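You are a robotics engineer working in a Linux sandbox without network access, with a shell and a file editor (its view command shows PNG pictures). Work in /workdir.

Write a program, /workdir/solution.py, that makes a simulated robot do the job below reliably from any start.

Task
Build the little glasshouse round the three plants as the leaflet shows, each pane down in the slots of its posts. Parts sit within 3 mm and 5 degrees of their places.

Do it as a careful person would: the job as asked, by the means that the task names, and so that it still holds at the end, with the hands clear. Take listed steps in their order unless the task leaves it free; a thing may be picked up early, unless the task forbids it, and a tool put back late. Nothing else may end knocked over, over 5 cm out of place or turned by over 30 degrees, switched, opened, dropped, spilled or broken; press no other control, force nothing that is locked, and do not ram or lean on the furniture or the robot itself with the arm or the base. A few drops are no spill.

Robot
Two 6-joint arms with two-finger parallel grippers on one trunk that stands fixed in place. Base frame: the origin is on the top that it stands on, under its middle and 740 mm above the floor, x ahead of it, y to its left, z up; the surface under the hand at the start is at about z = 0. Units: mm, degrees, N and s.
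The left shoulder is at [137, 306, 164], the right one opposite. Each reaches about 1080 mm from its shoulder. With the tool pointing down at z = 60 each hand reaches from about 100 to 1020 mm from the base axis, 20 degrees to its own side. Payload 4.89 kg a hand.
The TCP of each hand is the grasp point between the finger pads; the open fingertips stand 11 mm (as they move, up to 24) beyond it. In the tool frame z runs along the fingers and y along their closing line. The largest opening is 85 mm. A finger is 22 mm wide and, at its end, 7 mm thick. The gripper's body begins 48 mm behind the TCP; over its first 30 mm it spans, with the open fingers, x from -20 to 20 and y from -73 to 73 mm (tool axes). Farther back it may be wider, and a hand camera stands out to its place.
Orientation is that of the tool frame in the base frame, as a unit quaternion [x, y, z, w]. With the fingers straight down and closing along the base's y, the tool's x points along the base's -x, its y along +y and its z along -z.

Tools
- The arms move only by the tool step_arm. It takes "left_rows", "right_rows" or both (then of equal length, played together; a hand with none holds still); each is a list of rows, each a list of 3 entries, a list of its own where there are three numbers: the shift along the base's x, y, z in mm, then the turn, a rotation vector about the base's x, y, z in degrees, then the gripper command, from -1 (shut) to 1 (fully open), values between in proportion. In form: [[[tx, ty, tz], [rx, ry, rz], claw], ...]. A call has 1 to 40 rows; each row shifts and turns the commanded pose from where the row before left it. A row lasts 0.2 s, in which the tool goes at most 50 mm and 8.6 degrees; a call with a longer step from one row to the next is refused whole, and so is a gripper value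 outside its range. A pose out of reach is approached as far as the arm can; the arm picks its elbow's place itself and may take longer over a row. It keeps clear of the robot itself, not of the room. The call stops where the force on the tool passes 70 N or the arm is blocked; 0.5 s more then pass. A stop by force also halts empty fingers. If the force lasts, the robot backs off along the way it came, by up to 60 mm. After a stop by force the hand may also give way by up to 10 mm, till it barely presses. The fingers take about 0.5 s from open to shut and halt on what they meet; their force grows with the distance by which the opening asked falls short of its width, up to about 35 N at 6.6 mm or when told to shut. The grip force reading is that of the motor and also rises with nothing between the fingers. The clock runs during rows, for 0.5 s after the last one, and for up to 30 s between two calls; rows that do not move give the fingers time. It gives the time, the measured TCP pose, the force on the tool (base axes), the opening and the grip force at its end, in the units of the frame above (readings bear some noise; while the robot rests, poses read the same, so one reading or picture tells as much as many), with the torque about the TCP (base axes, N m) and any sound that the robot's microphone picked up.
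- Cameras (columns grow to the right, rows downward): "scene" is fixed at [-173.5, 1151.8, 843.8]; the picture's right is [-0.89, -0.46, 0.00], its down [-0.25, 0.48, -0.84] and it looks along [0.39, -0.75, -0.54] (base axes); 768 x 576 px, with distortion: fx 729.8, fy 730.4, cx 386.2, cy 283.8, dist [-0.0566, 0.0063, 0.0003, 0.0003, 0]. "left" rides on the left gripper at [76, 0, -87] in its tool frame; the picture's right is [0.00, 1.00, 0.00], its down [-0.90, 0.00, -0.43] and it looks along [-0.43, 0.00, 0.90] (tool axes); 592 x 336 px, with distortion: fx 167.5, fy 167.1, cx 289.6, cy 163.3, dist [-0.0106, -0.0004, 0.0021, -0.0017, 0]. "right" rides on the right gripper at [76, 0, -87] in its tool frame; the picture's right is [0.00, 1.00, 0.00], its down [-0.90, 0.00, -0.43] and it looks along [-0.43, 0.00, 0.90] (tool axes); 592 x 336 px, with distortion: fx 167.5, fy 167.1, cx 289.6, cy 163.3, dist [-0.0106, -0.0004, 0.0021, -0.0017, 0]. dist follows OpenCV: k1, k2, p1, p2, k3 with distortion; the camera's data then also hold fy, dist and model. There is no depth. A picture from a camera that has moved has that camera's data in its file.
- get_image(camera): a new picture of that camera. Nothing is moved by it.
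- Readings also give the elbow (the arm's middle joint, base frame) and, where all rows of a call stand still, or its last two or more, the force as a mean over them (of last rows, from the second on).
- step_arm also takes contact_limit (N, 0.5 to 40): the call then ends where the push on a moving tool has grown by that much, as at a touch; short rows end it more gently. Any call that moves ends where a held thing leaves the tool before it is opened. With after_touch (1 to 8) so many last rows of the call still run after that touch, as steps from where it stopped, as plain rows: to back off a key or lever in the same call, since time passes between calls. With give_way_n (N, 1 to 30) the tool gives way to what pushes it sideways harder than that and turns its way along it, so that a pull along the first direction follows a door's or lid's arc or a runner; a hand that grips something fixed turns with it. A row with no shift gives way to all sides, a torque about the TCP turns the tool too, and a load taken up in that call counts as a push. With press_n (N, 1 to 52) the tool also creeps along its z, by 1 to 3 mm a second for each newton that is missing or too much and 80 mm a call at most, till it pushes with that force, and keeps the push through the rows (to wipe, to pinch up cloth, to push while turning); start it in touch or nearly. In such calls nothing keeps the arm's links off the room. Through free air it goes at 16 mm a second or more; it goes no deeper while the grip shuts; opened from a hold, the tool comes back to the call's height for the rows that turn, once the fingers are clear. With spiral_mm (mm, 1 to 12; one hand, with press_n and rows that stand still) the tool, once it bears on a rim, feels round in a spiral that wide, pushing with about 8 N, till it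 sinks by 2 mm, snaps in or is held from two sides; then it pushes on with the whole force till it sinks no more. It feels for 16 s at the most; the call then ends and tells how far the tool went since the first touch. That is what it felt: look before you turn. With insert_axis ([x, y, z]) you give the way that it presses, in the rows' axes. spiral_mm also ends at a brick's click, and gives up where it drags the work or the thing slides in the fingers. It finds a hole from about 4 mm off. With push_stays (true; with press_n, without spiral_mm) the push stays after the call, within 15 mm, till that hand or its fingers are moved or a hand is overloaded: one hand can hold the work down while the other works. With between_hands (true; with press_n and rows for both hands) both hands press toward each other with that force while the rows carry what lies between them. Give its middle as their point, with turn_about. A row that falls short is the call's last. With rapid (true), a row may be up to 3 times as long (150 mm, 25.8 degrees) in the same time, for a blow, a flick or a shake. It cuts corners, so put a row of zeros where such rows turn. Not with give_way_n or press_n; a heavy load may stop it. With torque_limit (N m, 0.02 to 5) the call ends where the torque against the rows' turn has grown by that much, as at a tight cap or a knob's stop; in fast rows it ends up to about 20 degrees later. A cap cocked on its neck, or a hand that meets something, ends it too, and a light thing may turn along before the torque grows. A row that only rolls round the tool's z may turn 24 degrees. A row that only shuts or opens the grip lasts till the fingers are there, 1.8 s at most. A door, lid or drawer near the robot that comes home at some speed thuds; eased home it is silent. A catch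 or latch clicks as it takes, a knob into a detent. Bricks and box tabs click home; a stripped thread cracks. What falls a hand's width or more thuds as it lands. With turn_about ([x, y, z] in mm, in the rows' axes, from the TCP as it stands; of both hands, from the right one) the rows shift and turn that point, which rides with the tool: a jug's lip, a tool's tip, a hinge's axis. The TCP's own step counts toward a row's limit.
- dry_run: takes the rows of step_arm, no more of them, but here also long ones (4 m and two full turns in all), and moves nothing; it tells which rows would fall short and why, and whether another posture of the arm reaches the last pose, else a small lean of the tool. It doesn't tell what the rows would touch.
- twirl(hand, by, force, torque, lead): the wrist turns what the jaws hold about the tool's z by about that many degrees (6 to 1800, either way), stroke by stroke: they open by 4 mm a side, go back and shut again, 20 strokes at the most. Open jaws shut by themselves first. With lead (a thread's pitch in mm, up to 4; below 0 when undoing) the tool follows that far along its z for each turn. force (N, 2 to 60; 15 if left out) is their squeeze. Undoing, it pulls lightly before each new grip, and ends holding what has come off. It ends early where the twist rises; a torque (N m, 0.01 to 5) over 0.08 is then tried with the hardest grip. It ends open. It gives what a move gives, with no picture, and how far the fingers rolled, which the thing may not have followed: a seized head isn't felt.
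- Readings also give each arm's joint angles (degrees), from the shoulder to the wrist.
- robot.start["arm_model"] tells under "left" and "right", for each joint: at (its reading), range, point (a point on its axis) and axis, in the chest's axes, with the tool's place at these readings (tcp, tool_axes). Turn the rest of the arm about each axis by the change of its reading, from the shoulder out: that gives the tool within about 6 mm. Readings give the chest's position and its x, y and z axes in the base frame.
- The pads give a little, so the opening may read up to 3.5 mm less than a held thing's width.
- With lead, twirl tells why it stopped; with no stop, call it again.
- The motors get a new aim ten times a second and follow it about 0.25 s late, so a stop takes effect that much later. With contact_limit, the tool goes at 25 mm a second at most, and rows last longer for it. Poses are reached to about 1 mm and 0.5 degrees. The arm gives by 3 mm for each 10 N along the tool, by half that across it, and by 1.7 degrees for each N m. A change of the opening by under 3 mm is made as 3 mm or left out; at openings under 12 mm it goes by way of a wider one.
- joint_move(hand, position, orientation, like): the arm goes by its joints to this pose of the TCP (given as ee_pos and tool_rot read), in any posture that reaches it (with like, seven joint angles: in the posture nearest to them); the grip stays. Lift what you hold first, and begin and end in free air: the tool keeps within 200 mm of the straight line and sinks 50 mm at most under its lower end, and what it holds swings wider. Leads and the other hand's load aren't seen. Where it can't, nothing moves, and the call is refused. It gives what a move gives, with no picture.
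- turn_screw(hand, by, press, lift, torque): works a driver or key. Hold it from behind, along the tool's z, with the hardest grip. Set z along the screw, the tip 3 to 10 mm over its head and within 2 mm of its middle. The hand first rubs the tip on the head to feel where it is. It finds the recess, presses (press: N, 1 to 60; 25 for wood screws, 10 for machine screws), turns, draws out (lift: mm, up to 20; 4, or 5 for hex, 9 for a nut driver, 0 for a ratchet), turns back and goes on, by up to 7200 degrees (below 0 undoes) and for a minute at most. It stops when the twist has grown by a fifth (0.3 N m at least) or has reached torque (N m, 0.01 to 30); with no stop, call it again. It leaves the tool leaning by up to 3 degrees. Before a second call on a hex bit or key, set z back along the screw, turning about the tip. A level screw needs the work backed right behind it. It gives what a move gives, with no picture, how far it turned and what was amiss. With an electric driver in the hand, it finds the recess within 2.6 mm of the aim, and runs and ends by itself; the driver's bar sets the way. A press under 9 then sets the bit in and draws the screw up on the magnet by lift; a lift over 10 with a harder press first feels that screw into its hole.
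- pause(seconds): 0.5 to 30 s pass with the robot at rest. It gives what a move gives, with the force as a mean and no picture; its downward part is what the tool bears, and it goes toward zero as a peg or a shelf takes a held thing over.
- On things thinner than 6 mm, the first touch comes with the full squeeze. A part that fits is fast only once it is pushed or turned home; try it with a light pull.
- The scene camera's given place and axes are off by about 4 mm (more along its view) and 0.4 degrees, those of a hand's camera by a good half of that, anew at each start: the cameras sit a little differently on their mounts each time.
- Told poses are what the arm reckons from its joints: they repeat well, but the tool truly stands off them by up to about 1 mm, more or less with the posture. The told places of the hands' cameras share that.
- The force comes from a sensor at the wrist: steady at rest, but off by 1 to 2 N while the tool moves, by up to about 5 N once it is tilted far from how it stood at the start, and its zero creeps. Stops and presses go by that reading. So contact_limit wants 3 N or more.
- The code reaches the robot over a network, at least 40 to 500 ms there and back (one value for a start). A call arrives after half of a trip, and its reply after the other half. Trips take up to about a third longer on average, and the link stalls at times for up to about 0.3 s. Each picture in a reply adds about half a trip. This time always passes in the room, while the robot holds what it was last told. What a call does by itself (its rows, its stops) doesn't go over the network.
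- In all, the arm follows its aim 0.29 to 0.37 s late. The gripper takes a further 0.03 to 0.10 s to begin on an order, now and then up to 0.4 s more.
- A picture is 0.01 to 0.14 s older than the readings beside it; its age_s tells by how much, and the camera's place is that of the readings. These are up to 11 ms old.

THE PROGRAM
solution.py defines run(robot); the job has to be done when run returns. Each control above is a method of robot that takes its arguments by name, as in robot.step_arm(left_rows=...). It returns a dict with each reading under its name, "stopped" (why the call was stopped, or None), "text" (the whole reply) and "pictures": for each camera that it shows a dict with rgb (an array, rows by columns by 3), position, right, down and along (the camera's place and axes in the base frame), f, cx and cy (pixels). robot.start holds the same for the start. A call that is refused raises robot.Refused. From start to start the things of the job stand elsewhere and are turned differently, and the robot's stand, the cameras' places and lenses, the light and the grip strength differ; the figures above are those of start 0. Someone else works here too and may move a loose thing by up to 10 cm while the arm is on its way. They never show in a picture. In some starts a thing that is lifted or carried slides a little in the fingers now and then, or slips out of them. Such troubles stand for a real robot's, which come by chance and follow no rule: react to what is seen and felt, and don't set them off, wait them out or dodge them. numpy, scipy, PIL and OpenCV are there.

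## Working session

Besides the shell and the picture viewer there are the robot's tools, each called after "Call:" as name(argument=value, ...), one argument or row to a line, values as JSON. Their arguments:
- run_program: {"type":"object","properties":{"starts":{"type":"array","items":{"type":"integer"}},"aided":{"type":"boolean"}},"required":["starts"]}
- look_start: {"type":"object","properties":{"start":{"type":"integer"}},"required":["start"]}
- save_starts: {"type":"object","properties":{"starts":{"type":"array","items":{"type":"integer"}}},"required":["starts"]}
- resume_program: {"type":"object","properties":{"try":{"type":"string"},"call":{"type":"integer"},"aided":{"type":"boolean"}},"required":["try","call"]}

Start 0 reads:
clock: 0.0
left_ee_pos: [492.9, 550.1, 329.2]
left_tool_rot: [0.0, 1.0, 0.0, 0.0]
left_wrist_force: [0.0, 0.0, 0.0]
left_moment: [0.0, 0.0, 0.0]
left_finger_gap: 85.3
left_gripper_force: 0.0
left_joint angles: [-34.0, -8.1, 0.0, 100.1, 92.0, 90.0, -34.0]
left_elbow: [13.9, 381.2, 585.0]
right_ee_pos: [474.3, 24.9, 277.9]
right_tool_rot: [0.0, 1.0, 0.0, 0.0]
right_wrist_force: [0.0, 0.0, 0.0]
right_moment: [0.0, 0.0, 0.0]
right_finger_gap: 85.3
right_gripper_force: 0.0
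right_joint angles: [34.3, 14.3, 0.0, 83.9, 98.3, 90.0, 34.3]
right_elbow: [143.0, -354.9, 576.0]
chest position: [0.0, 0.1, 164.0]
chest axes: [[1.0, -0.0002, 0.0], [0.0002, 1.0, 0.0], [0.0, 0.0, 1.0]]
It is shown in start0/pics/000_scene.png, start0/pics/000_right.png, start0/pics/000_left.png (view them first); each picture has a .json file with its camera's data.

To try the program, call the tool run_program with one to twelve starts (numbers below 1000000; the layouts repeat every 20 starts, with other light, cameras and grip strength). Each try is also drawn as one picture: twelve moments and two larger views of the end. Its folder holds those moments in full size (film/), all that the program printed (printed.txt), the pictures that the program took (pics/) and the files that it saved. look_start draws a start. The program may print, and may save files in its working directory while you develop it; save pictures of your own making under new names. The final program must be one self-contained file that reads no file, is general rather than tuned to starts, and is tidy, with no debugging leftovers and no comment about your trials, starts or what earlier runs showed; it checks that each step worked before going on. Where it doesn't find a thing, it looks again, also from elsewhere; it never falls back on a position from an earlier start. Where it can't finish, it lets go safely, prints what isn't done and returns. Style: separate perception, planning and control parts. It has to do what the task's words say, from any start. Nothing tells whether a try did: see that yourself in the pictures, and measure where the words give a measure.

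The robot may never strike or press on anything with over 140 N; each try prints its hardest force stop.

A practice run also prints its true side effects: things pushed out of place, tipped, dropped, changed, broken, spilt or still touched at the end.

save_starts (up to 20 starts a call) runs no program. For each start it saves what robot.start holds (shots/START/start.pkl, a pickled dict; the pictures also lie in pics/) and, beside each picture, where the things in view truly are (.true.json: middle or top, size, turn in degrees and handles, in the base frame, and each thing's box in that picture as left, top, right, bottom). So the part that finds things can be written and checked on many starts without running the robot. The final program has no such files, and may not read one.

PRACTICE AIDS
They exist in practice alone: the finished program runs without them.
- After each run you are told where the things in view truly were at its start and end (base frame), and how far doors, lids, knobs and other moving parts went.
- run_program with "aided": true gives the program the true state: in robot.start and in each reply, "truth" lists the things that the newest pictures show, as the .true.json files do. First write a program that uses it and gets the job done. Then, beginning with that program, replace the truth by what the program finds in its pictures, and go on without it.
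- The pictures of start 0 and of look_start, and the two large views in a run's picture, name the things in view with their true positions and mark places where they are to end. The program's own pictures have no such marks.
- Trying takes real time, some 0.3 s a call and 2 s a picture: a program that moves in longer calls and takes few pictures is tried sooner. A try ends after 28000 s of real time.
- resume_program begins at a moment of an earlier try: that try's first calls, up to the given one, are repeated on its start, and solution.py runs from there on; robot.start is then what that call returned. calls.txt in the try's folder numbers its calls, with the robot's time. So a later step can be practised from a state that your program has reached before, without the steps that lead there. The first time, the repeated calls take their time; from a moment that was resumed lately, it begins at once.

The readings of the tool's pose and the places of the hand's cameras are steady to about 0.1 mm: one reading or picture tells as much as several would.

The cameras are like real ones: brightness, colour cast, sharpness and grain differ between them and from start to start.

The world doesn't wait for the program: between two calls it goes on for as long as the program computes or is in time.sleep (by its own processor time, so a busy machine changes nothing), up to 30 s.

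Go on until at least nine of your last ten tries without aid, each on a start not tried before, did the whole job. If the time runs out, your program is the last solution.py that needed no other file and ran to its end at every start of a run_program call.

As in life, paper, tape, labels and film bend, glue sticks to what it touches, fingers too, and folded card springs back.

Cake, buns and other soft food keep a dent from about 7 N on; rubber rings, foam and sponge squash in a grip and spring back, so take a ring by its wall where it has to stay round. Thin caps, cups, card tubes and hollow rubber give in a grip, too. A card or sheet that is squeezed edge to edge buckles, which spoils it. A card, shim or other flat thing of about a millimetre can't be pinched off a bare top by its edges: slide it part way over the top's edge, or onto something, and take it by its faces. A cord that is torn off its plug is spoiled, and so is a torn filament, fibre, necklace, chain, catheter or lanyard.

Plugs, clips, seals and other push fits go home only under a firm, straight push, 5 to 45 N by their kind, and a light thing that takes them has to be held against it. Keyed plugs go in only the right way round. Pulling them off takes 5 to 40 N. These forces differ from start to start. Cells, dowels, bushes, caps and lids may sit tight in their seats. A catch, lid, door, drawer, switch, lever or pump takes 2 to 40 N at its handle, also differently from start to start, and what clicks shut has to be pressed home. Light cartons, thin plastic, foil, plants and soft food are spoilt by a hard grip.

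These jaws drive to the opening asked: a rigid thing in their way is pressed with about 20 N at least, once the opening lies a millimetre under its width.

```bash
cd /workdir; ls -laR . | head -50; cat start0/pics/*.json; nproc; python3 -c "import cv2, scipy, numpy; print(cv2.__version__, scipy.__version__, numpy.__version__)"
```

```text
.:
total 16
drwxr-xr-x  4 agent agent 4096 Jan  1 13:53 .
drwxr-xr-x 22 root  root  4096 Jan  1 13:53 ..
drwxr-xr-x  2 agent agent 4096 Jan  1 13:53 pics
drwxr-xr-x  3 agent agent 4096 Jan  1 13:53 start0

./pics:
total 8
drwxr-xr-x 2 agent agent 4096 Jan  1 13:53 .
drwxr-xr-x 4 agent agent 4096 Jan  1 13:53 ..

./start0:
total 12
drwxr-xr-x 3 agent agent 4096 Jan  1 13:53 .
drwxr-xr-x 4 agent agent 4096 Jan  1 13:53 ..
drwxr-xr-x 2 agent agent 4096 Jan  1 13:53 pics

./start0/pics:
total 1204
drwxr-xr-x 2 agent agent   4096 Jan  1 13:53 .
drwxr-xr-x 3 agent agent   4096 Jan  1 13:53 ..
-rw-r--r-- 1 agent agent    271 Jan  1  1970 000_left.json
-rw-r--r-- 1 agent agent 284207 Jan  1  1970 000_left.png
-rw-r--r-- 1 agent agent    271 Jan  1  1970 000_right.json
-rw-r--r-- 1 agent agent 273908 Jan  1  1970 000_right.png
-rw-r--r-- 1 agent agent    275 Jan  1  1970 000_scene.json
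-rw-r--r-- 1 agent agent 648051 Jan  1  1970 000_scene.png
{"position": [418.0, 551.5, 415.9], "right": [0.0003, 1.0, -0.0], "down": [0.9026, -0.0003, 0.4304], "along": [0.4304, -0.0001, -0.9026], "f": 167.5, "cx": 289.6, "cy": 163.3, "fy": 167.1, "dist": [-0.0106, -0.0004, 0.0021, -0.0017, 0], "model": "radial", "age_s": 0.072}{"position": [398.9, 26.5, 364.9], "right": [0.0003, 1.0, 0.0009], "down": [0.9025, -0.0006, 0.4307], "along": [0.4307, 0.0007, -0.9025], "f": 167.5, "cx": 289.6, "cy": 163.3, "fy": 167.1, "dist": [-0.0106, -0.0004, 0.0021, -0.0017, 0], "model": "radial", "age_s": 0.088}{"position": [-173.5, 1151.8, 843.8], "right": [-0.8885, -0.4589, 0.0], "down": [-0.2455, 0.4753, -0.8449], "along": [0.3877, -0.7507, -0.535], "f": 729.8, "cx": 386.2, "cy": 283.8, "fy": 730.4, "dist": [-0.0566, 0.0063, 0.0003, 0.0003, 0], "model": "radial", "age_s": 0.102}2
4.12.0 1.16.1 2.3.5
```

View /workdir/start0/pics/000_scene.png

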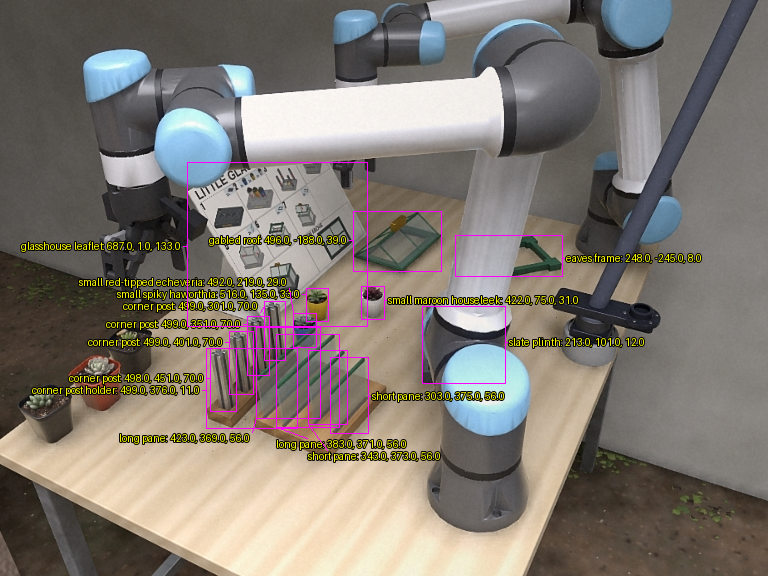

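View /workdir/start0/pics/000_right.png

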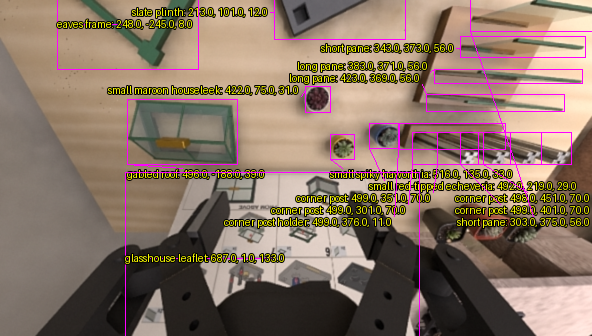

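View /workdir/start0/pics/000_left.png

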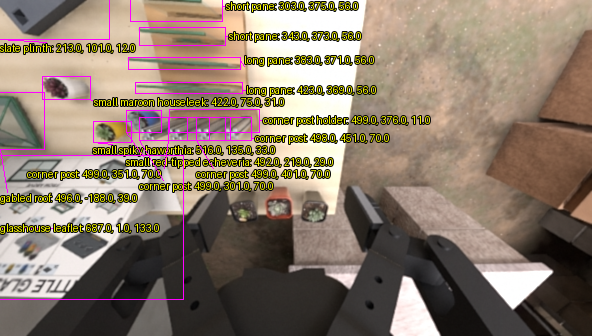

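Call:
save_starts(
  starts=[0,1,2,3,4,5,6,7,8,9,10,11,12,13,14,15,16,17,18,19],
)

```text
shots/0: start.pkl, pics/000_scene.true.json, pics/000_right.true.json, pics/000_left.true.json
shots/1: start.pkl, pics/000_scene.true.json, pics/000_right.true.json, pics/000_left.true.json
shots/2: start.pkl, pics/000_scene.true.json, pics/000_right.true.json, pics/000_left.true.json
shots/3: start.pkl, pics/000_scene.true.json, pics/000_right.true.json, pics/000_left.true.json
shots/4: start.pkl, pics/000_scene.true.json, pics/000_right.true.json, pics/000_left.true.json
shots/5: start.pkl, pics/000_scene.true.json, pics/000_right.true.json, pics/000_left.true.json
shots/6: start.pkl, pics/000_scene.true.json, pics/000_right.true.json, pics/000_left.true.json
shots/7: start.pkl, pics/000_scene.true.json, pics/000_right.true.json, pics/000_left.true.json
shots/8: start.pkl, pics/000_scene.true.json, pics/000_right.true.json, pics/000_left.true.json
shots/9: start.pkl, pics/000_scene.true.json, pics/000_right.true.json, pics/000_left.true.json
shots/10: start.pkl, pics/000_scene.true.json, pics/000_right.true.json, pics/000_left.true.json
shots/11: start.pkl, pics/000_scene.true.json, pics/000_right.true.json, pics/000_left.true.json
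shots/12: start.pkl, pics/000_scene.true.json, pics/000_right.true.json, pics/000_left.true.json
shots/13: start.pkl, pics/000_scene.true.json, pics/000_right.true.json, pics/000_left.true.json
shots/14: start.pkl, pics/000_scene.true.json, pics/000_right.true.json, pics/000_left.true.json
shots/15: start.pkl, pics/000_scene.true.json, pics/000_right.true.json, pics/000_left.true.json
shots/16: start.pkl, pics/000_scene.true.json, pics/000_right.true.json, pics/000_left.true.json
shots/17: start.pkl, pics/000_scene.true.json, pics/000_right.true.json, pics/000_left.true.json
shots/18: start.pkl, pics/000_scene.true.json, pics/000_right.true.json, pics/000_left.true.json
shots/19: start.pkl, pics/000_scene.true.json, pics/000_right.true.json, pics/000_left.true.json
```

Call:
look_start(
  start=1,
)

```text
clock: 0.0
left_ee_pos: [516.3, 219.2, 319.2]
left_tool_rot: [-0.001, 1.0, 0.0, 0.0]
left_wrist_force: [0.0, 0.0, 0.0]
left_moment: [0.0, 0.0, 0.0]
left_finger_gap: 85.3
left_gripper_force: 0.0
left_joint angles: [8.1, -1.5, 0.0, 95.5, 94.0, 90.0, 8.2]
left_elbow: [48.0, 415.1, 589.0]
right_ee_pos: [541.6, -146.7, 317.4]
right_tool_rot: [0.001, 1.0, 0.001, 0.001]
right_wrist_force: [0.0, 0.0, 0.0]
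right_moment: [0.0, 0.0, 0.0]
right_finger_gap: 85.3
right_gripper_force: 0.1
right_joint angles: [15.6, 6.2, 0.0, 87.8, 94.1, 89.9, 15.7]
right_elbow: [102.1, -400.9, 587.1]
chest position: [0.1, 0.1, 164.0]
chest axes: [[1.0, -0.0002, 0.0], [0.0002, 1.0, 0.0], [0.0, 0.0, 1.0]]
pictures: runs/002_start1/pics/000_scene.png, runs/002_start1/pics/000_right.png, runs/002_start1/pics/000_left.png
```

```bash
cd /workdir; ls shots/0 shots/0/pics; cat shots/0/pics/000_scene.true.json; echo; python3 -c "
import pickle
d=pickle.load(open('shots/0/start.pkl','rb'))
for k,v in d.items():
    if k=='pictures':
        for c,p in v.items():
            print(c,{a:(b if a!='rgb' else b.shape) for a,b in p.items()})
    else: print(k,':',v)
"
```

```text
shots/0:
pics
start.pkl

shots/0/pics:
000_left.json
000_left.png
000_left.true.json
000_right.json
000_right.png
000_right.true.json
000_scene.json
000_scene.png
000_scene.true.json
{"time_s": 0.0, "things": [{"name": "slate plinth", "centre": [213.0, 101.0, 12.0], "size": [210.0, 150.0, 24.0], "yaw": -67.0, "tilt": 0, "foot_top_z": [0.0, 24.0], "box": [422, 306, 505, 383]}, {"name": "small maroon houseleek", "centre": [422.0, 75.0, 31.0], "size": [44.0, 44.0, 62.0], "yaw": -149.0, "tilt": 0, "foot_top_z": [0.0, 62.0], "box": [361, 286, 384, 319]}, {"name": "small spiky haworthia", "centre": [516.0, 135.0, 33.0], "size": [44.0, 44.0, 65.0], "yaw": -52.0, "tilt": 0, "foot_top_z": [0.0, 65.0], "box": [306, 288, 328, 321]}, {"name": "small red-tipped echeveria", "centre": [492.0, 219.0, 29.0], "size": [44.0, 44.0, 59.0], "yaw": -31.0, "tilt": 0, "foot_top_z": [0.0, 59.0], "box": [293, 313, 316, 347]}, {"name": "corner post", "centre": [498.0, 451.0, 70.0], "size": [20.0, 20.0, 126.0], "yaw": -90.0, "tilt": 0, "foot_top_z": [7.0, 133.0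], "box": [210, 348, 236, 411]}, {"name": "corner post", "centre": [499.0, 401.0, 70.0], "size": [20.0, 20.0, 126.0], "yaw": -90.0, "tilt": 0, "foot_top_z": [7.0, 133.0], "box": [229, 331, 253, 394]}, {"name": "corner post", "centre": [499.0, 351.0, 70.0], "size": [20.0, 20.0, 126.0], "yaw": -90.0, "tilt": 0, "foot_top_z": [7.0, 133.0], "box": [247, 316, 269, 375]}, {"name": "corner post", "centre": [499.0, 301.0, 70.0], "size": [20.0, 20.0, 126.0], "yaw": -90.0, "tilt": 0, "foot_top_z": [7.0, 133.0], "box": [264, 301, 285, 360]}, {"name": "long pane", "centre": [423.0, 369.0, 56.0], "size": [158.0, 4.0, 99.0], "yaw": -93.0, "tilt": 3, "foot_top_z": [6.0, 105.0], "box": [256, 327, 320, 418]}, {"name": "long pane", "centre": [383.0, 371.0, 56.0], "size": [158.0, 4.0, 99.0], "yaw": -93.0, "tilt": 3, "foot_top_z": [6.0, 105.0], "box": [276, 334, 339, 427]}, {"name": "short pane", "centre": [343.0, 373.0, 56.0], "size": [98.0, 4.0, 99.0], "yaw": -93.0, "tilt": 3, "foot_top_z": [6.0, 105.0], "box": [308, 350, 347, 424]}, {"name": "short pane", "centre": [303.0, 375.0, 56.0], "size": [98.0, 4.0, 99.0], "yaw": -93.0, "tilt": 3, "foot_top_z": [6.0, 105.0], "box": [330, 357, 368, 433]}, {"name": "eaves frame", "centre": [248.0, -245.0, 8.0], "size": [199.0, 139.0, 16.0], "yaw": 46.0, "tilt": 0, "foot_top_z": [0.0, 16.0], "box": [455, 235, 562, 276]}, {"name": "gabled roof", "centre": [496.0, -188.0, 39.0], "size": [190.0, 130.0, 78.0], "yaw": -94.0, "tilt": 0, "foot_top_z": [0.0, 78.0], "box": [353, 211, 441, 271]}, {"name": "glasshouse leaflet", "centre": [687.0, 1.0, 133.0], "size": [420.0, 193.0, 265.0], "yaw": -90.0, "tilt": 0, "foot_top_z": [0.0, 265.0], "box": [187, 162, 367, 326]}, {"name": "corner post holder", "centre": [499.0, 376.0, 11.0], "size": [200.0, 50.0, 22.0],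 "yaw": -90.0, "tilt": 0, "foot_top_z": [0.0, 22.0], "box": [206, 348, 297, 428]}]}
stopped : None
text : clock: 0.0
left_ee_pos: [492.9, 550.1, 329.2]
left_tool_rot: [0.0, 1.0, 0.0, 0.0]
left_wrist_force: [0.0, 0.0, 0.0]
left_moment: [0.0, 0.0, 0.0]
left_finger_gap: 85.3
left_gripper_force: 0.0
left_joint angles: [-34.0, -8.1, 0.0, 100.1, 92.0, 90.0, -34.0]
left_elbow: [13.9, 381.2, 585.0]
right_ee_pos: [474.3, 24.9, 277.9]
right_tool_rot: [0.0, 1.0, 0.0, 0.0]
right_wrist_force: [0.0, 0.0, 0.0]
right_moment: [0.0, 0.0, 0.0]
right_finger_gap: 85.3
right_gripper_force: 0.0
right_joint angles: [34.3, 14.3, 0.0, 83.9, 98.3, 90.0, 34.3]
right_elbow: [143.0, -354.9, 576.0]
chest position: [0.0, 0.1, 164.0]
chest axes: [[1.0, -0.0002, 0.0], [0.0002, 1.0, 0.0], [0.0, 0.0, 1.0]]
clock : 0.0
left_ee_pos : [492.9, 550.1, 329.2]
left_tool_rot : [0.0, 1.0, 0.0, 0.0]
left_wrist_force : [0.0, 0.0, 0.0]
left_moment : [0.0, 0.0, 0.0]
left_finger_gap : 85.3
left_gripper_force : 0.0
left_joint angles : [-34.0, -8.1, 0.0, 100.1, 92.0, 90.0, -34.0]
left_elbow : [13.9, 381.2, 585.0]
right_ee_pos : [474.3, 24.9, 277.9]
right_tool_rot : [0.0, 1.0, 0.0, 0.0]
right_wrist_force : [0.0, 0.0, 0.0]
right_moment : [0.0, 0.0, 0.0]
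right_finger_gap : 85.3
right_gripper_force : 0.0
right_joint angles : [34.3, 14.3, 0.0, 83.9, 98.3, 90.0, 34.3]
right_elbow : [143.0, -354.9, 576.0]
chest position : [0.0, 0.1, 164.0]
chest axes : [[1.0, -0.0002, 0.0], [0.0002, 1.0, 0.0], [0.0, 0.0, 1.0]]
scene {'position': array([-173.5, 1151.8,  843.8]), 'right': array([-0.8885, -0.4589,  0.    ]), 'down': array([-0.2455,  0.4753, -0.8449]), 'along': array([ 0.3877, -0.7507, -0.535 ]), 'f': 729.8, 'cx': 386.2, 'cy': 283.8, 'fy': 730.4, 'dist': array([-0.0566,  0.0063,  0.0003,  0.0003,  0.    ]), 'model': 'radial', 'age_s': 0.102, 'rgb': (576, 768, 3)}
right {'position': array([398.9,  26.5, 364.9]), 'right': array([3.e-04, 1.e+00, 9.e-04]), 'down': array([ 9.025e-01, -6.000e-04,  4.307e-01]), 'along': array([ 4.307e-01,  7.000e-04, -9.025e-01]), 'f': 167.5, 'cx': 289.6, 'cy': 163.3, 'fy': 167.1, 'dist': array([-0.0106, -0.0004,  0.0021, -0.0017,  0.    ]), 'model': 'radial', 'age_s': 0.088, 'rgb': (336, 592, 3)}
left {'position': array([418. , 551.5, 415.9]), 'right': array([ 3.e-04,  1.e+00, -0.e+00]), 'down': array([ 9.026e-01, -3.000e-04,  4.304e-01]), 'along': array([ 4.304e-01, -1.000e-04, -9.026e-01]), 'f': 167.5, 'cx': 289.6, 'cy': 163.3, 'fy': 167.1, 'dist': array([-0.0106, -0.0004,  0.0021, -0.0017,  0.    ]), 'model': 'radial', 'age_s': 0.072, 'rgb': (336, 592, 3)}
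arm_model : {'left': {'at': [-34.0, -8.13, 0.0, 100.11, 91.97, 89.99, -34.0], 'range': [[-170.0, 170.0], [-95.0, 112.0], [0.0, 0.0], [2.0, 164.0], [-66.0, 273.0], [-170.0, 170.0], [-175.0, 175.0]], 'point': [[60.0, 420.0, 0.0], [137.2, 305.6, 0.0], [137.2, 305.6, 0.0], [14.1, 380.6, 420.8], [338.8, 599.6, 407.3], [409.9, 494.3, 407.3], [492.8, 550.2, 307.2]], 'axis': [[0.0, 0.0, -1.0], [-0.5592, 0.829, 0.0], [0.0, 0.0, 0.0], [-0.5592, 0.829, 0.0], [0.5592, -0.829, 0.0], [0.829, 0.5592, -0.0001], [0.0, 0.0003, 1.0]], 'slides': [False, False, False, False, False, False, False], 'tcp': [492.8, 550.2, 165.2], 'tool_axes': [[-1.0, -0.0001, 0.0], [-0.0001, 1.0, -0.0003], [0.0, -0.0003, -1.0]]}, 'right': {'at': [34.32, 14.28, 0.0, 83.93, 98.27, 90.0, 34.31], 'range': [[-170.0, 170.0], [-95.0, 112.0], [0.0, 0.0], [2.0, 164.0], [-66.0, 273.0], [-170.0, 170.0], [-175.0, 175.0]], 'point': [[60.0, -420.0, 0.0], [-17.8, -306.0, 0.0], [-17.8, -306.0, 0.0], [142.7, -355.1, 411.9], [463.1, -136.4, 355.9], [391.5, -31.5, 355.9], [474.2, 24.9, 256.0]], 'axis': [[0.0, 0.0, 1.0], [-0.5638, 0.8259, 0.0], [0.0, 0.0, 0.0], [-0.5638, 0.8259, 0.0], [0.5638, -0.8259, 0.0], [-0.8259, -0.5638, -0.0009], [0.0008, 0.0005, -1.0]], 'slides': [False, False, False, False, False, False, False], 'tcp': [474.3, 25.0, 113.9], 'tool_axes': [[-1.0, -0.0001, -0.0008], [-0.0001, 1.0, 0.0005], [0.0008, 0.0005, -1.0]]}}
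```

View /workdir/runs/002_start1/pics/000_scene.png

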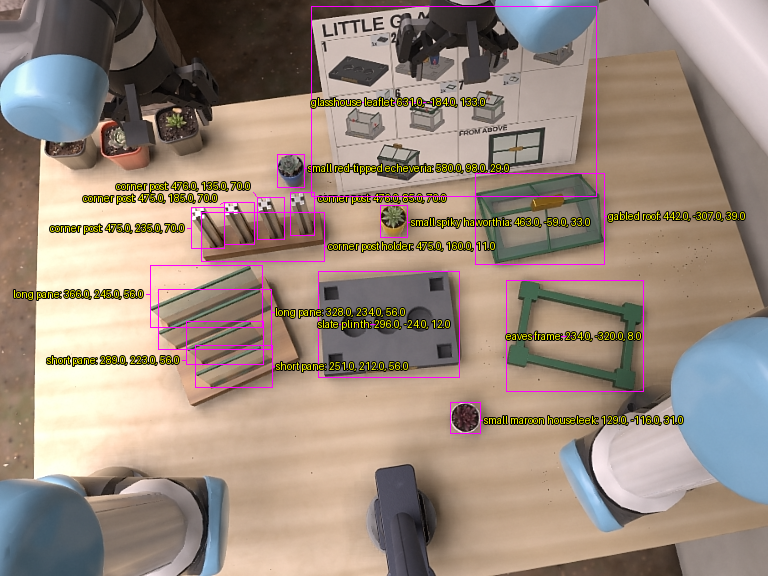

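View /workdir/shots/0/pics/000_scene.png

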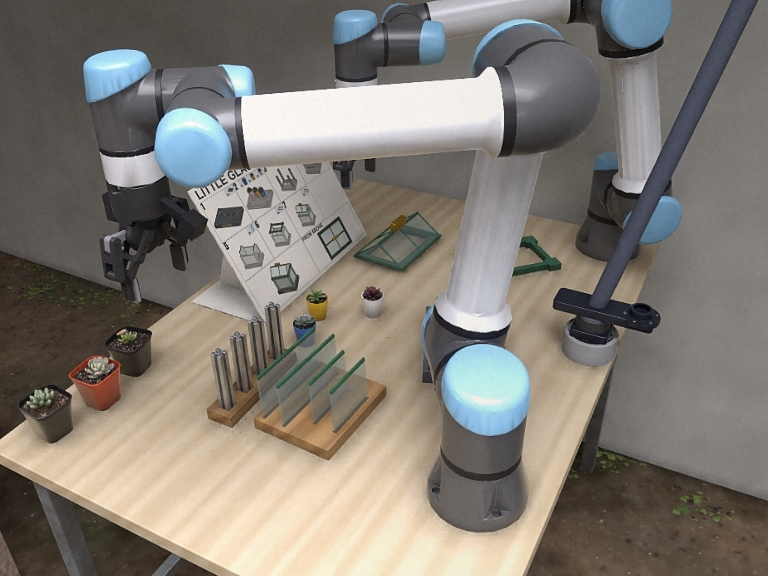

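```bash
cd /workdir; mkdir -p tmp; python3 -c "
import pickle, numpy as np, json
from PIL import Image
ims=[]
for s in range(20):
    d=pickle.load(open(f'shots/{s}/start.pkl','rb'))
    p=d['pictures']['scene']
    print(s,p['position'],p['along'],p['f'],p['rgb'].shape,p['dist'][:2], d['pictures']['left']['f'],d['pictures']['left']['rgb'].shape, d['pictures']['right']['f'], d['left_ee_pos'], d['right_ee_pos'], list(d['pictures']))
    ims.append(Image.fromarray(p['rgb']))
for k in range(0,20,4):
    W=Image.new('RGB',(1536,1152))
    for i in range(4):
        W.paste(ims[k+i].resize((768,576)),((i%2)*768,(i//2)*576))
    W.save(f'tmp/m{k//4}.png')
"
python3 -c "
import json
for s in range(20):
    T={}
    L=[]
    for c in ['scene','left','right']:
        for t in json.load(open(f'/workdir/shots/{s}/pics/000_{c}.true.json'))['things']:
            k=(t['name'],tuple(t['centre']))
            if k not in T: T[k]=t
    print('---',s)
    for k,t in T.items(): print('  ',t['name'],t['centre'],t['size'],t['yaw'],t['tilt'],[x for x in t if x not in('name','centre','size','yaw','tilt','foot_top_z','box')])
" | head -150
```

```text
0 [-173.5 1151.8  843.8] [ 0.3877 -0.7507 -0.535 ] 729.8 (576, 768, 3) [-0.0566  0.0063] 167.5 (336, 592, 3) 167.5 [492.9, 550.1, 329.2] [474.3, 24.9, 277.9] ['scene', 'right', 'left']
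1 [  52.3    8.  1001.5] [ 0.3039 -0.0459 -0.9516] 637.5 (576, 768, 3) [-0.0566  0.0063] 167.5 (336, 592, 3) 167.5 [516.3, 219.2, 319.2] [541.6, -146.7, 317.4] ['scene', 'right', 'left']
2 [-393.  1439.1  824.5] [ 0.4634 -0.7883 -0.4047] 729.8 (576, 768, 3) [-0.0566  0.0063] 167.5 (336, 592, 3) 167.5 [494.9, 430.1, 258.7] [388.4, 13.2, 345.6] ['scene', 'right', 'left']
3 [  80.1  107.4 1068.2] [ 0.2782  0.0051 -0.9605] 597.4 (576, 768, 3) [-0.0566  0.0063] 167.5 (336, 592, 3) 167.5 [626.6, 392.3, 312.8] [606.8, -140.8, 288.8] ['scene', 'right', 'left']
4 [-250.   887.4  812. ] [ 0.4662 -0.6806 -0.5652] 729.8 (576, 768, 3) [-0.0566  0.0063] 167.5 (336, 592, 3) 167.5 [530.3, 291.7, 295.8] [529.8, -185.4, 297.2] ['scene', 'right', 'left']
5 [  29.9  -47.7 1037.7] [ 0.3238  0.1211 -0.9383] 543.3 (576, 768, 3) [-0.0566  0.0063] 167.5 (336, 592, 3) 167.5 [463.0, 520.0, 276.4] [473.4, -33.9, 346.6] ['scene', 'right', 'left']
6 [-498.9 1256.5  753.8] [ 0.5723 -0.7312 -0.3711] 729.8 (576, 768, 3) [-0.0566  0.0063] 167.5 (336, 592, 3) 167.5 [684.9, 324.0, 252.1] [549.9, -112.0, 253.3] ['scene', 'right', 'left']
7 [  92.2 -105.5 1071.3] [ 0.3035  0.1222 -0.945 ] 514.0 (576, 768, 3) [-0.0566  0.0063] 167.5 (336, 592, 3) 167.5 [704.6, 359.4, 251.6] [548.0, -121.5, 312.9] ['scene', 'right', 'left']
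8 [-337.1 1336.3  995. ] [ 0.395  -0.7735 -0.4957] 729.8 (576, 768, 3) [-0.0566  0.0063] 167.5 (336, 592, 3) 167.5 [471.4, 401.2, 281.1] [547.0, -124.2, 337.8] ['scene', 'right', 'left']
9 [ 111.3   24.8 1080.9] [ 0.1882  0.0044 -0.9821] 514.8 (576, 768, 3) [-0.0566  0.0063] 167.5 (336, 592, 3) 167.5 [604.9, 272.3, 338.1] [550.2, -108.5, 341.5] ['scene', 'right', 'left']
10 [ 39.7 724.6 673.9] [ 0.3066 -0.7339 -0.6061] 631.1 (576, 768, 3) [-0.0566  0.0063] 167.5 (336, 592, 3) 167.5 [559.4, 286.8, 329.8] [612.7, -145.3, 298.2] ['scene', 'right', 'left']
11 [  69.3 -205.1 1001.2] [ 0.3969  0.2063 -0.8944] 651.8 (576, 768, 3) [-0.0566  0.0063] 167.5 (336, 592, 3) 167.5 [643.3, 311.6, 248.9] [548.6, -117.4, 329.3] ['scene', 'right', 'left']
12 [133.1 680.9 706.1] [ 0.2919 -0.666  -0.6864] 729.8 (576, 768, 3) [-0.0566  0.0063] 167.5 (336, 592, 3) 167.5 [564.7, 258.0, 340.4] [539.0, -155.2, 284.7] ['scene', 'right', 'left']
13 [ 169.2   21.3 1073.1] [ 0.2534  0.0373 -0.9666] 596.5 (576, 768, 3) [-0.0566  0.0063] 167.5 (336, 592, 3) 167.5 [601.0, 376.9, 314.1] [644.8, -295.3, 311.0] ['scene', 'right', 'left']
14 [ 59.8 898.9 446.1] [ 0.3714 -0.8592 -0.3519] 678.3 (576, 768, 3) [-0.0566  0.0063] 167.5 (336, 592, 3) 167.5 [532.0, 463.2, 256.0] [474.9, 1.4, 333.1] ['scene', 'right', 'left']
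15 [  71.8  218.4 1037.1] [ 0.2652 -0.1258 -0.956 ] 633.3 (576, 768, 3) [-0.0566  0.0063] 167.5 (336, 592, 3) 167.5 [479.6, 393.4, 294.8] [559.2, -43.3, 271.3] ['scene', 'right', 'left']
16 [-14.4 783.9 718.3] [ 0.3531 -0.6729 -0.65  ] 568.1 (576, 768, 3) [-0.0566  0.0063] 167.5 (336, 592, 3) 167.5 [529.6, 454.0, 344.4] [474.2, 20.8, 321.8] ['scene', 'right', 'left']
17 [-402.4 1143.7 1064.2] [ 0.4674 -0.6618 -0.5862] 729.8 (576, 768, 3) [-0.0566  0.0063] 167.5 (336, 592, 3) 167.5 [608.9, 272.8, 306.6] [536.0, -164.6, 323.4] ['scene', 'right', 'left']
18 [ 101.1   74.9 1109.8] [ 0.2595 -0.057  -0.964 ] 536.5 (576, 768, 3) [-0.0566  0.0063] 167.5 (336, 592, 3) 167.5 [532.6, 176.2, 253.1] [659.3, -392.0, 272.9] ['scene', 'right', 'left']
19 [ 111.3  -11.7 1026.2] [ 0.2459 -0.0334 -0.9687] 661.9 (576, 768, 3) [-0.0566  0.0063] 167.5 (336, 592, 3) 167.5 [639.1, 234.3, 253.1] [529.5, -184.5, 306.7] ['scene', 'right', 'left']
--- 0
   slate plinth [213.0, 101.0, 12.0] [210.0, 150.0, 24.0] -67.0 0 []
   small maroon houseleek [422.0, 75.0, 31.0] [44.0, 44.0, 62.0] -149.0 0 []
   small spiky haworthia [516.0, 135.0, 33.0] [44.0, 44.0, 65.0] -52.0 0 []
   small red-tipped echeveria [492.0, 219.0, 29.0] [44.0, 44.0, 59.0] -31.0 0 []
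   corner post [498.0, 451.0, 70.0] [20.0, 20.0, 126.0] -90.0 0 []
   corner post [499.0, 401.0, 70.0] [20.0, 20.0, 126.0] -90.0 0 []
   corner post [499.0, 351.0, 70.0] [20.0, 20.0, 126.0] -90.0 0 []
   corner post [499.0, 301.0, 70.0] [20.0, 20.0, 126.0] -90.0 0 []
   long pane [423.0, 369.0, 56.0] [158.0, 4.0, 99.0] -93.0 3 []
   long pane [383.0, 371.0, 56.0] [158.0, 4.0, 99.0] -93.0 3 []
   short pane [343.0, 373.0, 56.0] [98.0, 4.0, 99.0] -93.0 3 []
   short pane [303.0, 375.0, 56.0] [98.0, 4.0, 99.0] -93.0 3 []
   eaves frame [248.0, -245.0, 8.0] [199.0, 139.0, 16.0] 46.0 0 []
   gabled roof [496.0, -188.0, 39.0] [190.0, 130.0, 78.0] -94.0 0 []
   glasshouse leaflet [687.0, 1.0, 133.0] [420.0, 193.0, 265.0] -90.0 0 []
   corner post holder [499.0, 376.0, 11.0] [200.0, 50.0, 22.0] -90.0 0 []
--- 1
   slate plinth [296.0, -24.0, 12.0] [210.0, 150.0, 24.0] -93.0 0 []
   small maroon houseleek [129.0, -116.0, 31.0] [44.0, 44.0, 62.0] -170.0 0 []
   small spiky haworthia [463.0, -59.0, 33.0] [44.0, 44.0, 65.0] -179.0 0 []
   small red-tipped echeveria [580.0, 98.0, 29.0] [44.0, 44.0, 59.0] -131.0 0 []
   corner post [475.0, 235.0, 70.0] [20.0, 20.0, 126.0] -90.0 0 []
   corner post [475.0, 185.0, 70.0] [20.0, 20.0, 126.0] -90.0 0 []
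   corner post [476.0, 135.0, 70.0] [20.0, 20.0, 126.0] -90.0 0 []
   corner post [476.0, 85.0, 70.0] [20.0, 20.0, 126.0] -90.0 0 []
   long pane [366.0, 245.0, 56.0] [158.0, 4.0, 99.0] -74.0 3 []
   long pane [328.0, 234.0, 56.0] [158.0, 4.0, 99.0] -74.0 3 []
   short pane [289.0, 223.0, 56.0] [98.0, 4.0, 99.0] -74.0 3 []
   short pane [251.0, 212.0, 56.0] [98.0, 4.0, 99.0] -74.0 3 []
   eaves frame [234.0, -320.0, 8.0] [199.0, 139.0, 16.0] -111.0 0 []
   gabled roof [442.0, -307.0, 39.0] [190.0, 130.0, 78.0] -87.0 0 []
   glasshouse leaflet [631.0, -184.0, 133.0] [420.0, 193.0, 265.0] -90.0 0 []
   corner post holder [475.0, 160.0, 11.0] [200.0, 50.0, 22.0] -90.0 0 []
--- 2
   slate plinth [347.0, 50.0, 12.0] [210.0, 150.0, 24.0] -90.0 0 []
   small maroon houseleek [197.0, 92.0, 31.0] [44.0, 44.0, 62.0] 143.0 0 []
   small spiky haworthia [470.0, -18.0, 33.0] [44.0, 44.0, 65.0] 131.0 0 []
   small red-tipped echeveria [530.0, 419.0, 29.0] [44.0, 44.0, 59.0] -133.0 0 []
   corner post [477.0, 342.0, 70.0] [20.0, 20.0, 126.0] -95.0 0 []
   corner post [473.0, 292.0, 70.0] [20.0, 20.0, 126.0] -95.0 0 []
   corner post [469.0, 242.0, 70.0] [20.0, 20.0, 126.0] -95.0 0 []
   corner post [465.0, 192.0, 70.0] [20.0, 20.0, 126.0] -95.0 0 []
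   long pane [362.0, 275.0, 56.0] [158.0, 4.0, 99.0] -122.0 3 []
   long pane [328.0, 296.0, 56.0] [158.0, 4.0, 99.0] -122.0 3 []
   short pane [294.0, 317.0, 56.0] [98.0, 4.0, 99.0] -122.0 3 []
   short pane [261.0, 338.0, 56.0] [98.0, 4.0, 99.0] -122.0 3 []
   eaves frame [173.0, -186.0, 8.0] [199.0, 139.0, 16.0] 147.0 0 []
   gabled roof [476.0, -309.0, 39.0] [190.0, 130.0, 78.0] -83.0 0 []
   corner post holder [471.0, 267.0, 11.0] [200.0, 50.0, 22.0] -95.0 0 []
   potted ball-shaped echeveria [717.0, 475.0, 42.0] [69.0, 69.0, 84.0] -88.0 0 []
--- 3
   slate plinth [351.0, 5.0, 12.0] [210.0, 150.0, 24.0] -94.0 0 []
   small maroon houseleek [507.0, 30.0, 31.0] [44.0, 44.0, 62.0] -84.0 0 []
   small spiky haworthia [620.0, 227.0, 33.0] [44.0, 44.0, 65.0] -61.0 0 []
   small red-tipped echeveria [527.0, -55.0, 29.0] [44.0, 44.0, 59.0] -1.0 0 []
   corner post [437.0, 377.0, 70.0] [20.0, 20.0, 126.0] -80.0 0 []
   corner post [445.0, 327.0, 70.0] [20.0, 20.0, 126.0] -80.0 0 []
   corner post [454.0, 278.0, 70.0] [20.0, 20.0, 126.0] -80.0 0 []
   corner post [462.0, 229.0, 70.0] [20.0, 20.0, 126.0] -80.0 0 []
   long pane [338.0, 216.0, 56.0] [158.0, 4.0, 99.0] -118.0 3 []
   long pane [303.0, 235.0, 56.0] [158.0, 4.0, 99.0] -118.0 3 []
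   short pane [268.0, 254.0, 56.0] [98.0, 4.0, 99.0] -118.0 3 []
   short pane [232.0, 273.0, 56.0] [98.0, 4.0, 99.0] -118.0 3 []
   eaves frame [257.0, -241.0, 8.0] [199.0, 139.0, 16.0] 170.0 0 []
   gabled roof [496.0, -254.0, 39.0] [190.0, 130.0, 78.0] -91.0 0 []
   glasshouse leaflet [686.0, -80.0, 133.0] [420.0, 193.0, 265.0] -90.0 0 []
   potted ball-shaped echeveria [717.0, 425.0, 42.0] [69.0, 69.0, 84.0] -88.0 0 []
--- 4
   slate plinth [274.0, -60.0, 12.0] [210.0, 150.0, 24.0] -124.0 0 []
   small maroon houseleek [454.0, -130.0, 31.0] [44.0, 44.0, 62.0] 105.0 0 []
   small spiky haworthia [489.0, -6.0, 33.0] [44.0, 44.0, 65.0] -77.0 0 []
   small red-tipped echeveria [469.0, 95.0, 29.0] [44.0, 44.0, 59.0] 71.0 0 []
   corner post [505.0, 353.0, 70.0] [20.0, 20.0, 126.0] -91.0 0 []
   corner post [505.0, 303.0, 70.0] [20.0, 20.0, 126.0] -91.0 0 []
   corner post [504.0, 253.0, 70.0] [20.0, 20.0, 126.0] -91.0 0 []
   corner post [504.0, 203.0, 70.0] [20.0, 20.0, 126.0] -91.0 0 []
   long pane [349.0, 287.0, 56.0] [158.0, 4.0, 99.0] -65.0 3 []
   long pane [312.0, 270.0, 56.0] [158.0, 4.0, 99.0] -65.0 3 []
   short pane [276.0, 253.0, 56.0] [98.0, 4.0, 99.0] -65.0 3 []
   short pane [240.0, 236.0, 56.0] [98.0, 4.0, 99.0] -65.0 3 []
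   eaves frame [260.0, -330.0, 8.0] [199.0, 139.0, 16.0] 138.0 0 []
   gabled roof [498.0, -292.0, 39.0] [190.0, 130.0, 78.0] -86.0 0 []
   glasshouse leaflet [683.0, -173.0, 133.0] [420.0, 193.0, 265.0] -90.0 0 []
   corner post holder [505.0, 278.0, 11.0] [200.0, 50.0, 22.0] -91.0 0 []
--- 5
   slate plinth [235.0, 95.0, 12.0] [210.0, 150.0, 24.0] 42.0 0 []
   small maroon houseleek [501.0, 99.0, 31.0] [44.0, 44.0, 62.0] -2.0 0 []
   small spiky haworthia [461.0, 204.0, 33.0] [44.0, 44.0, 65.0] -82.0 0 []
   small red-tipped echeveria [610.0, 271.0, 29.0] [44.0, 44.0, 59.0] 8.0 0 []
   corner post [497.0, 425.0, 70.0] [20.0, 20.0, 126.0] -90.0 0 []
   corner post [497.0, 375.0, 70.0] [20.0, 20.0, 126.0] -90.0 0 []
   corner post [497.0, 325.0, 70.0] [20.0, 20.0, 126.0] -90.0 0 []
   corner post [497.0, 275.0, 70.0] [20.0, 20.0, 126.0] -90.0 0 []
   long pane [442.0, 352.0, 56.0] [158.0, 4.0, 99.0] -90.0 3 []
   long pane [402.0, 352.0, 56.0] [158.0, 4.0, 99.0] -90.0 3 []
   short pane [362.0, 352.0, 56.0] [98.0, 4.0, 99.0] -90.0 3 []
   short pane [322.0, 352.0, 56.0] [98.0, 4.0, 99.0] -90.0 3 []
   eaves frame [184.0, -183.0, 8.0] [199.0, 139.0, 16.0] 155.0 0 []
   gabled roof [502.0, -157.0, 39.0] [190.0, 130.0, 78.0] -91.0 0 []
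   corner post holder [497.0, 350.0, 11.0] [200.0, 50.0, 22.0] -90.0 0 []
   pane holder [380.0, 352.0, 11.0] [180.0, 148.0, 22.0] -90.0 0 []
--- 6
   slate plinth [369.0, 21.0, 12.0] [210.0, 150.0, 24.0] -97.0 0 []
   small maroon houseleek [523.0, -96.0, 31.0] [44.0, 44.0, 62.0] -1.0 0 []
   small red-tipped echeveria [529.0, 62.0, 29.0] [44.0, 44.0, 59.0] -14.0 0 []
   corner post [550.0, 337.0, 70.0] [20.0, 20.0, 126.0] -89.0 0 []
   corner post [550.0, 287.0, 70.0] [20.0, 20.0, 126.0] -89.0 0 []
   corner post [551.0, 237.0, 70.0] [20.0, 20.0, 126.0] -89.0 0 []
   corner post [552.0, 187.0, 70.0] [20.0, 20.0, 126.0] -89.0 0 []
   long pane [386.0, 276.0, 56.0] [158.0, 4.0, 99.0] -77.0 3 []
   long pane [347.0, 267.0, 56.0] [158.0, 4.0, 99.0] -77.0 3 []
   short pane [308.0, 258.0, 56.0] [98.0, 4.0, 99.0] -77.0 3 []
   short pane [269.0, 248.0, 56.0] [98.0, 4.0, 99.0] -77.0 3 []
   eaves frame [291.0, -263.0, 8.0] [199.0, 139.0, 16.0] -162.0 0 []
   gabled roof [498.0, -271.0, 39.0] [190.0, 130.0, 78.0] -91.0 0 []
   glasshouse leaflet [686.0, -80.0, 133.0] [420.0, 193.0, 265.0] -90.0 0 []
   potted yellow-green haworthia [732.0, 330.0, 39.0] [69.0, 69.0, 78.0] -81.0 0 []
   potted ball-shaped echeveria [717.0, 425.0, 42.0] [69.0, 69.0, 84.0] -88.0 0 []
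--- 7
   slate plinth [239.0, 46.0, 12.0] [210.0, 150.0, 24.0] 6.0 0 []
   small maroon houseleek [557.0, 189.0, 31.0] [44.0, 44.0, 62.0] 130.0 0 []
   small spiky haworthia [511.0, 356.0, 33.0] [44.0, 44.0, 65.0] 109.0 0 []
   small red-tipped echeveria [445.0, 3.0, 29.0] [44.0, 44.0, 59.0] -23.0 0 []
   corner post [481.0, 273.0, 70.0] [20.0, 20.0, 126.0] -92.0 0 []
   corner post [479.0, 223.0, 70.0] [20.0, 20.0, 126.0] -92.0 0 []
   corner post [477.0, 173.0, 70.0] [20.0, 20.0, 126.0] -92.0 0 []
   corner post [475.0, 123.0, 70.0] [20.0, 20.0, 126.0] -92.0 0 []
   long pane [409.0, 260.0, 56.0] [158.0, 4.0, 99.0] -94.0 3 []
   long pane [370.0, 263.0, 56.0] [158.0, 4.0, 99.0] -94.0 3 []
   short pane [330.0, 266.0, 56.0] [98.0, 4.0, 99.0] -94.0 3 []
   short pane [290.0, 269.0, 56.0] [98.0, 4.0, 99.0] -94.0 3 []
   eaves frame [171.0, -222.0, 8.0] [199.0, 139.0, 16.0] 173.0 0 []
   gabled roof [486.0, -165.0, 39.0] [190.0, 130.0, 78.0] -105.0 0 []
   potted yellow-green haworthia [732.0, 330.0, 39.0] [69.0, 69.0, 78.0] -81.0 0 []
   potted ball-shaped echeveria [717.0, 425.0, 42.0] [69.0, 69.0, 84.0] -88.0 0 []
--- 8
   slate plinth [273.0, 70.0, 12.0] [210.0, 150.0, 24.0] -98.0 0 []
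   small maroon houseleek [491.0, -47.0, 31.0] [44.0, 44.0, 62.0] 5.0 0 []
   small spiky haworthia [446.0, 73.0, 33.0] [44.0, 44.0, 65.0] -163.0 0 []
   small red-tipped echeveria [416.0, -9.0, 29.0] [44.0, 44.0, 59.0] -78.0 0 []
   corner post [494.0, 395.0, 70.0] [20.0, 20.0, 126.0] -83.0 0 []
   corner post [500.0, 345.0, 70.0] [20.0, 20.0, 126.0] -83.0 0 []
   corner post [506.0, 295.0, 70.0] [20.0, 20.0, 126.0] -83.0 0 []
   corner post [512.0, 246.0, 70.0] [20.0, 20.0, 126.0] -83.0 0 []
   long pane [371.0, 317.0, 56.0] [158.0, 4.0, 99.0] -79.0 3 []
   long pane [332.0, 309.0, 56.0] [158.0, 4.0, 99.0] -79.0 3 []
   short pane [293.0, 301.0, 56.0] [98.0, 4.0, 99.0] -79.0 3 []
   short pane [253.0, 294.0, 56.0] [98.0, 4.0, 99.0] -79.0 3 []
   eaves frame [132.0, -197.0, 8.0] [199.0, 139.0, 16.0] -57.0 0 []Exception ignored on flushing sys.stdout:
BrokenPipeError: [Errno 32] Broken pipe
```

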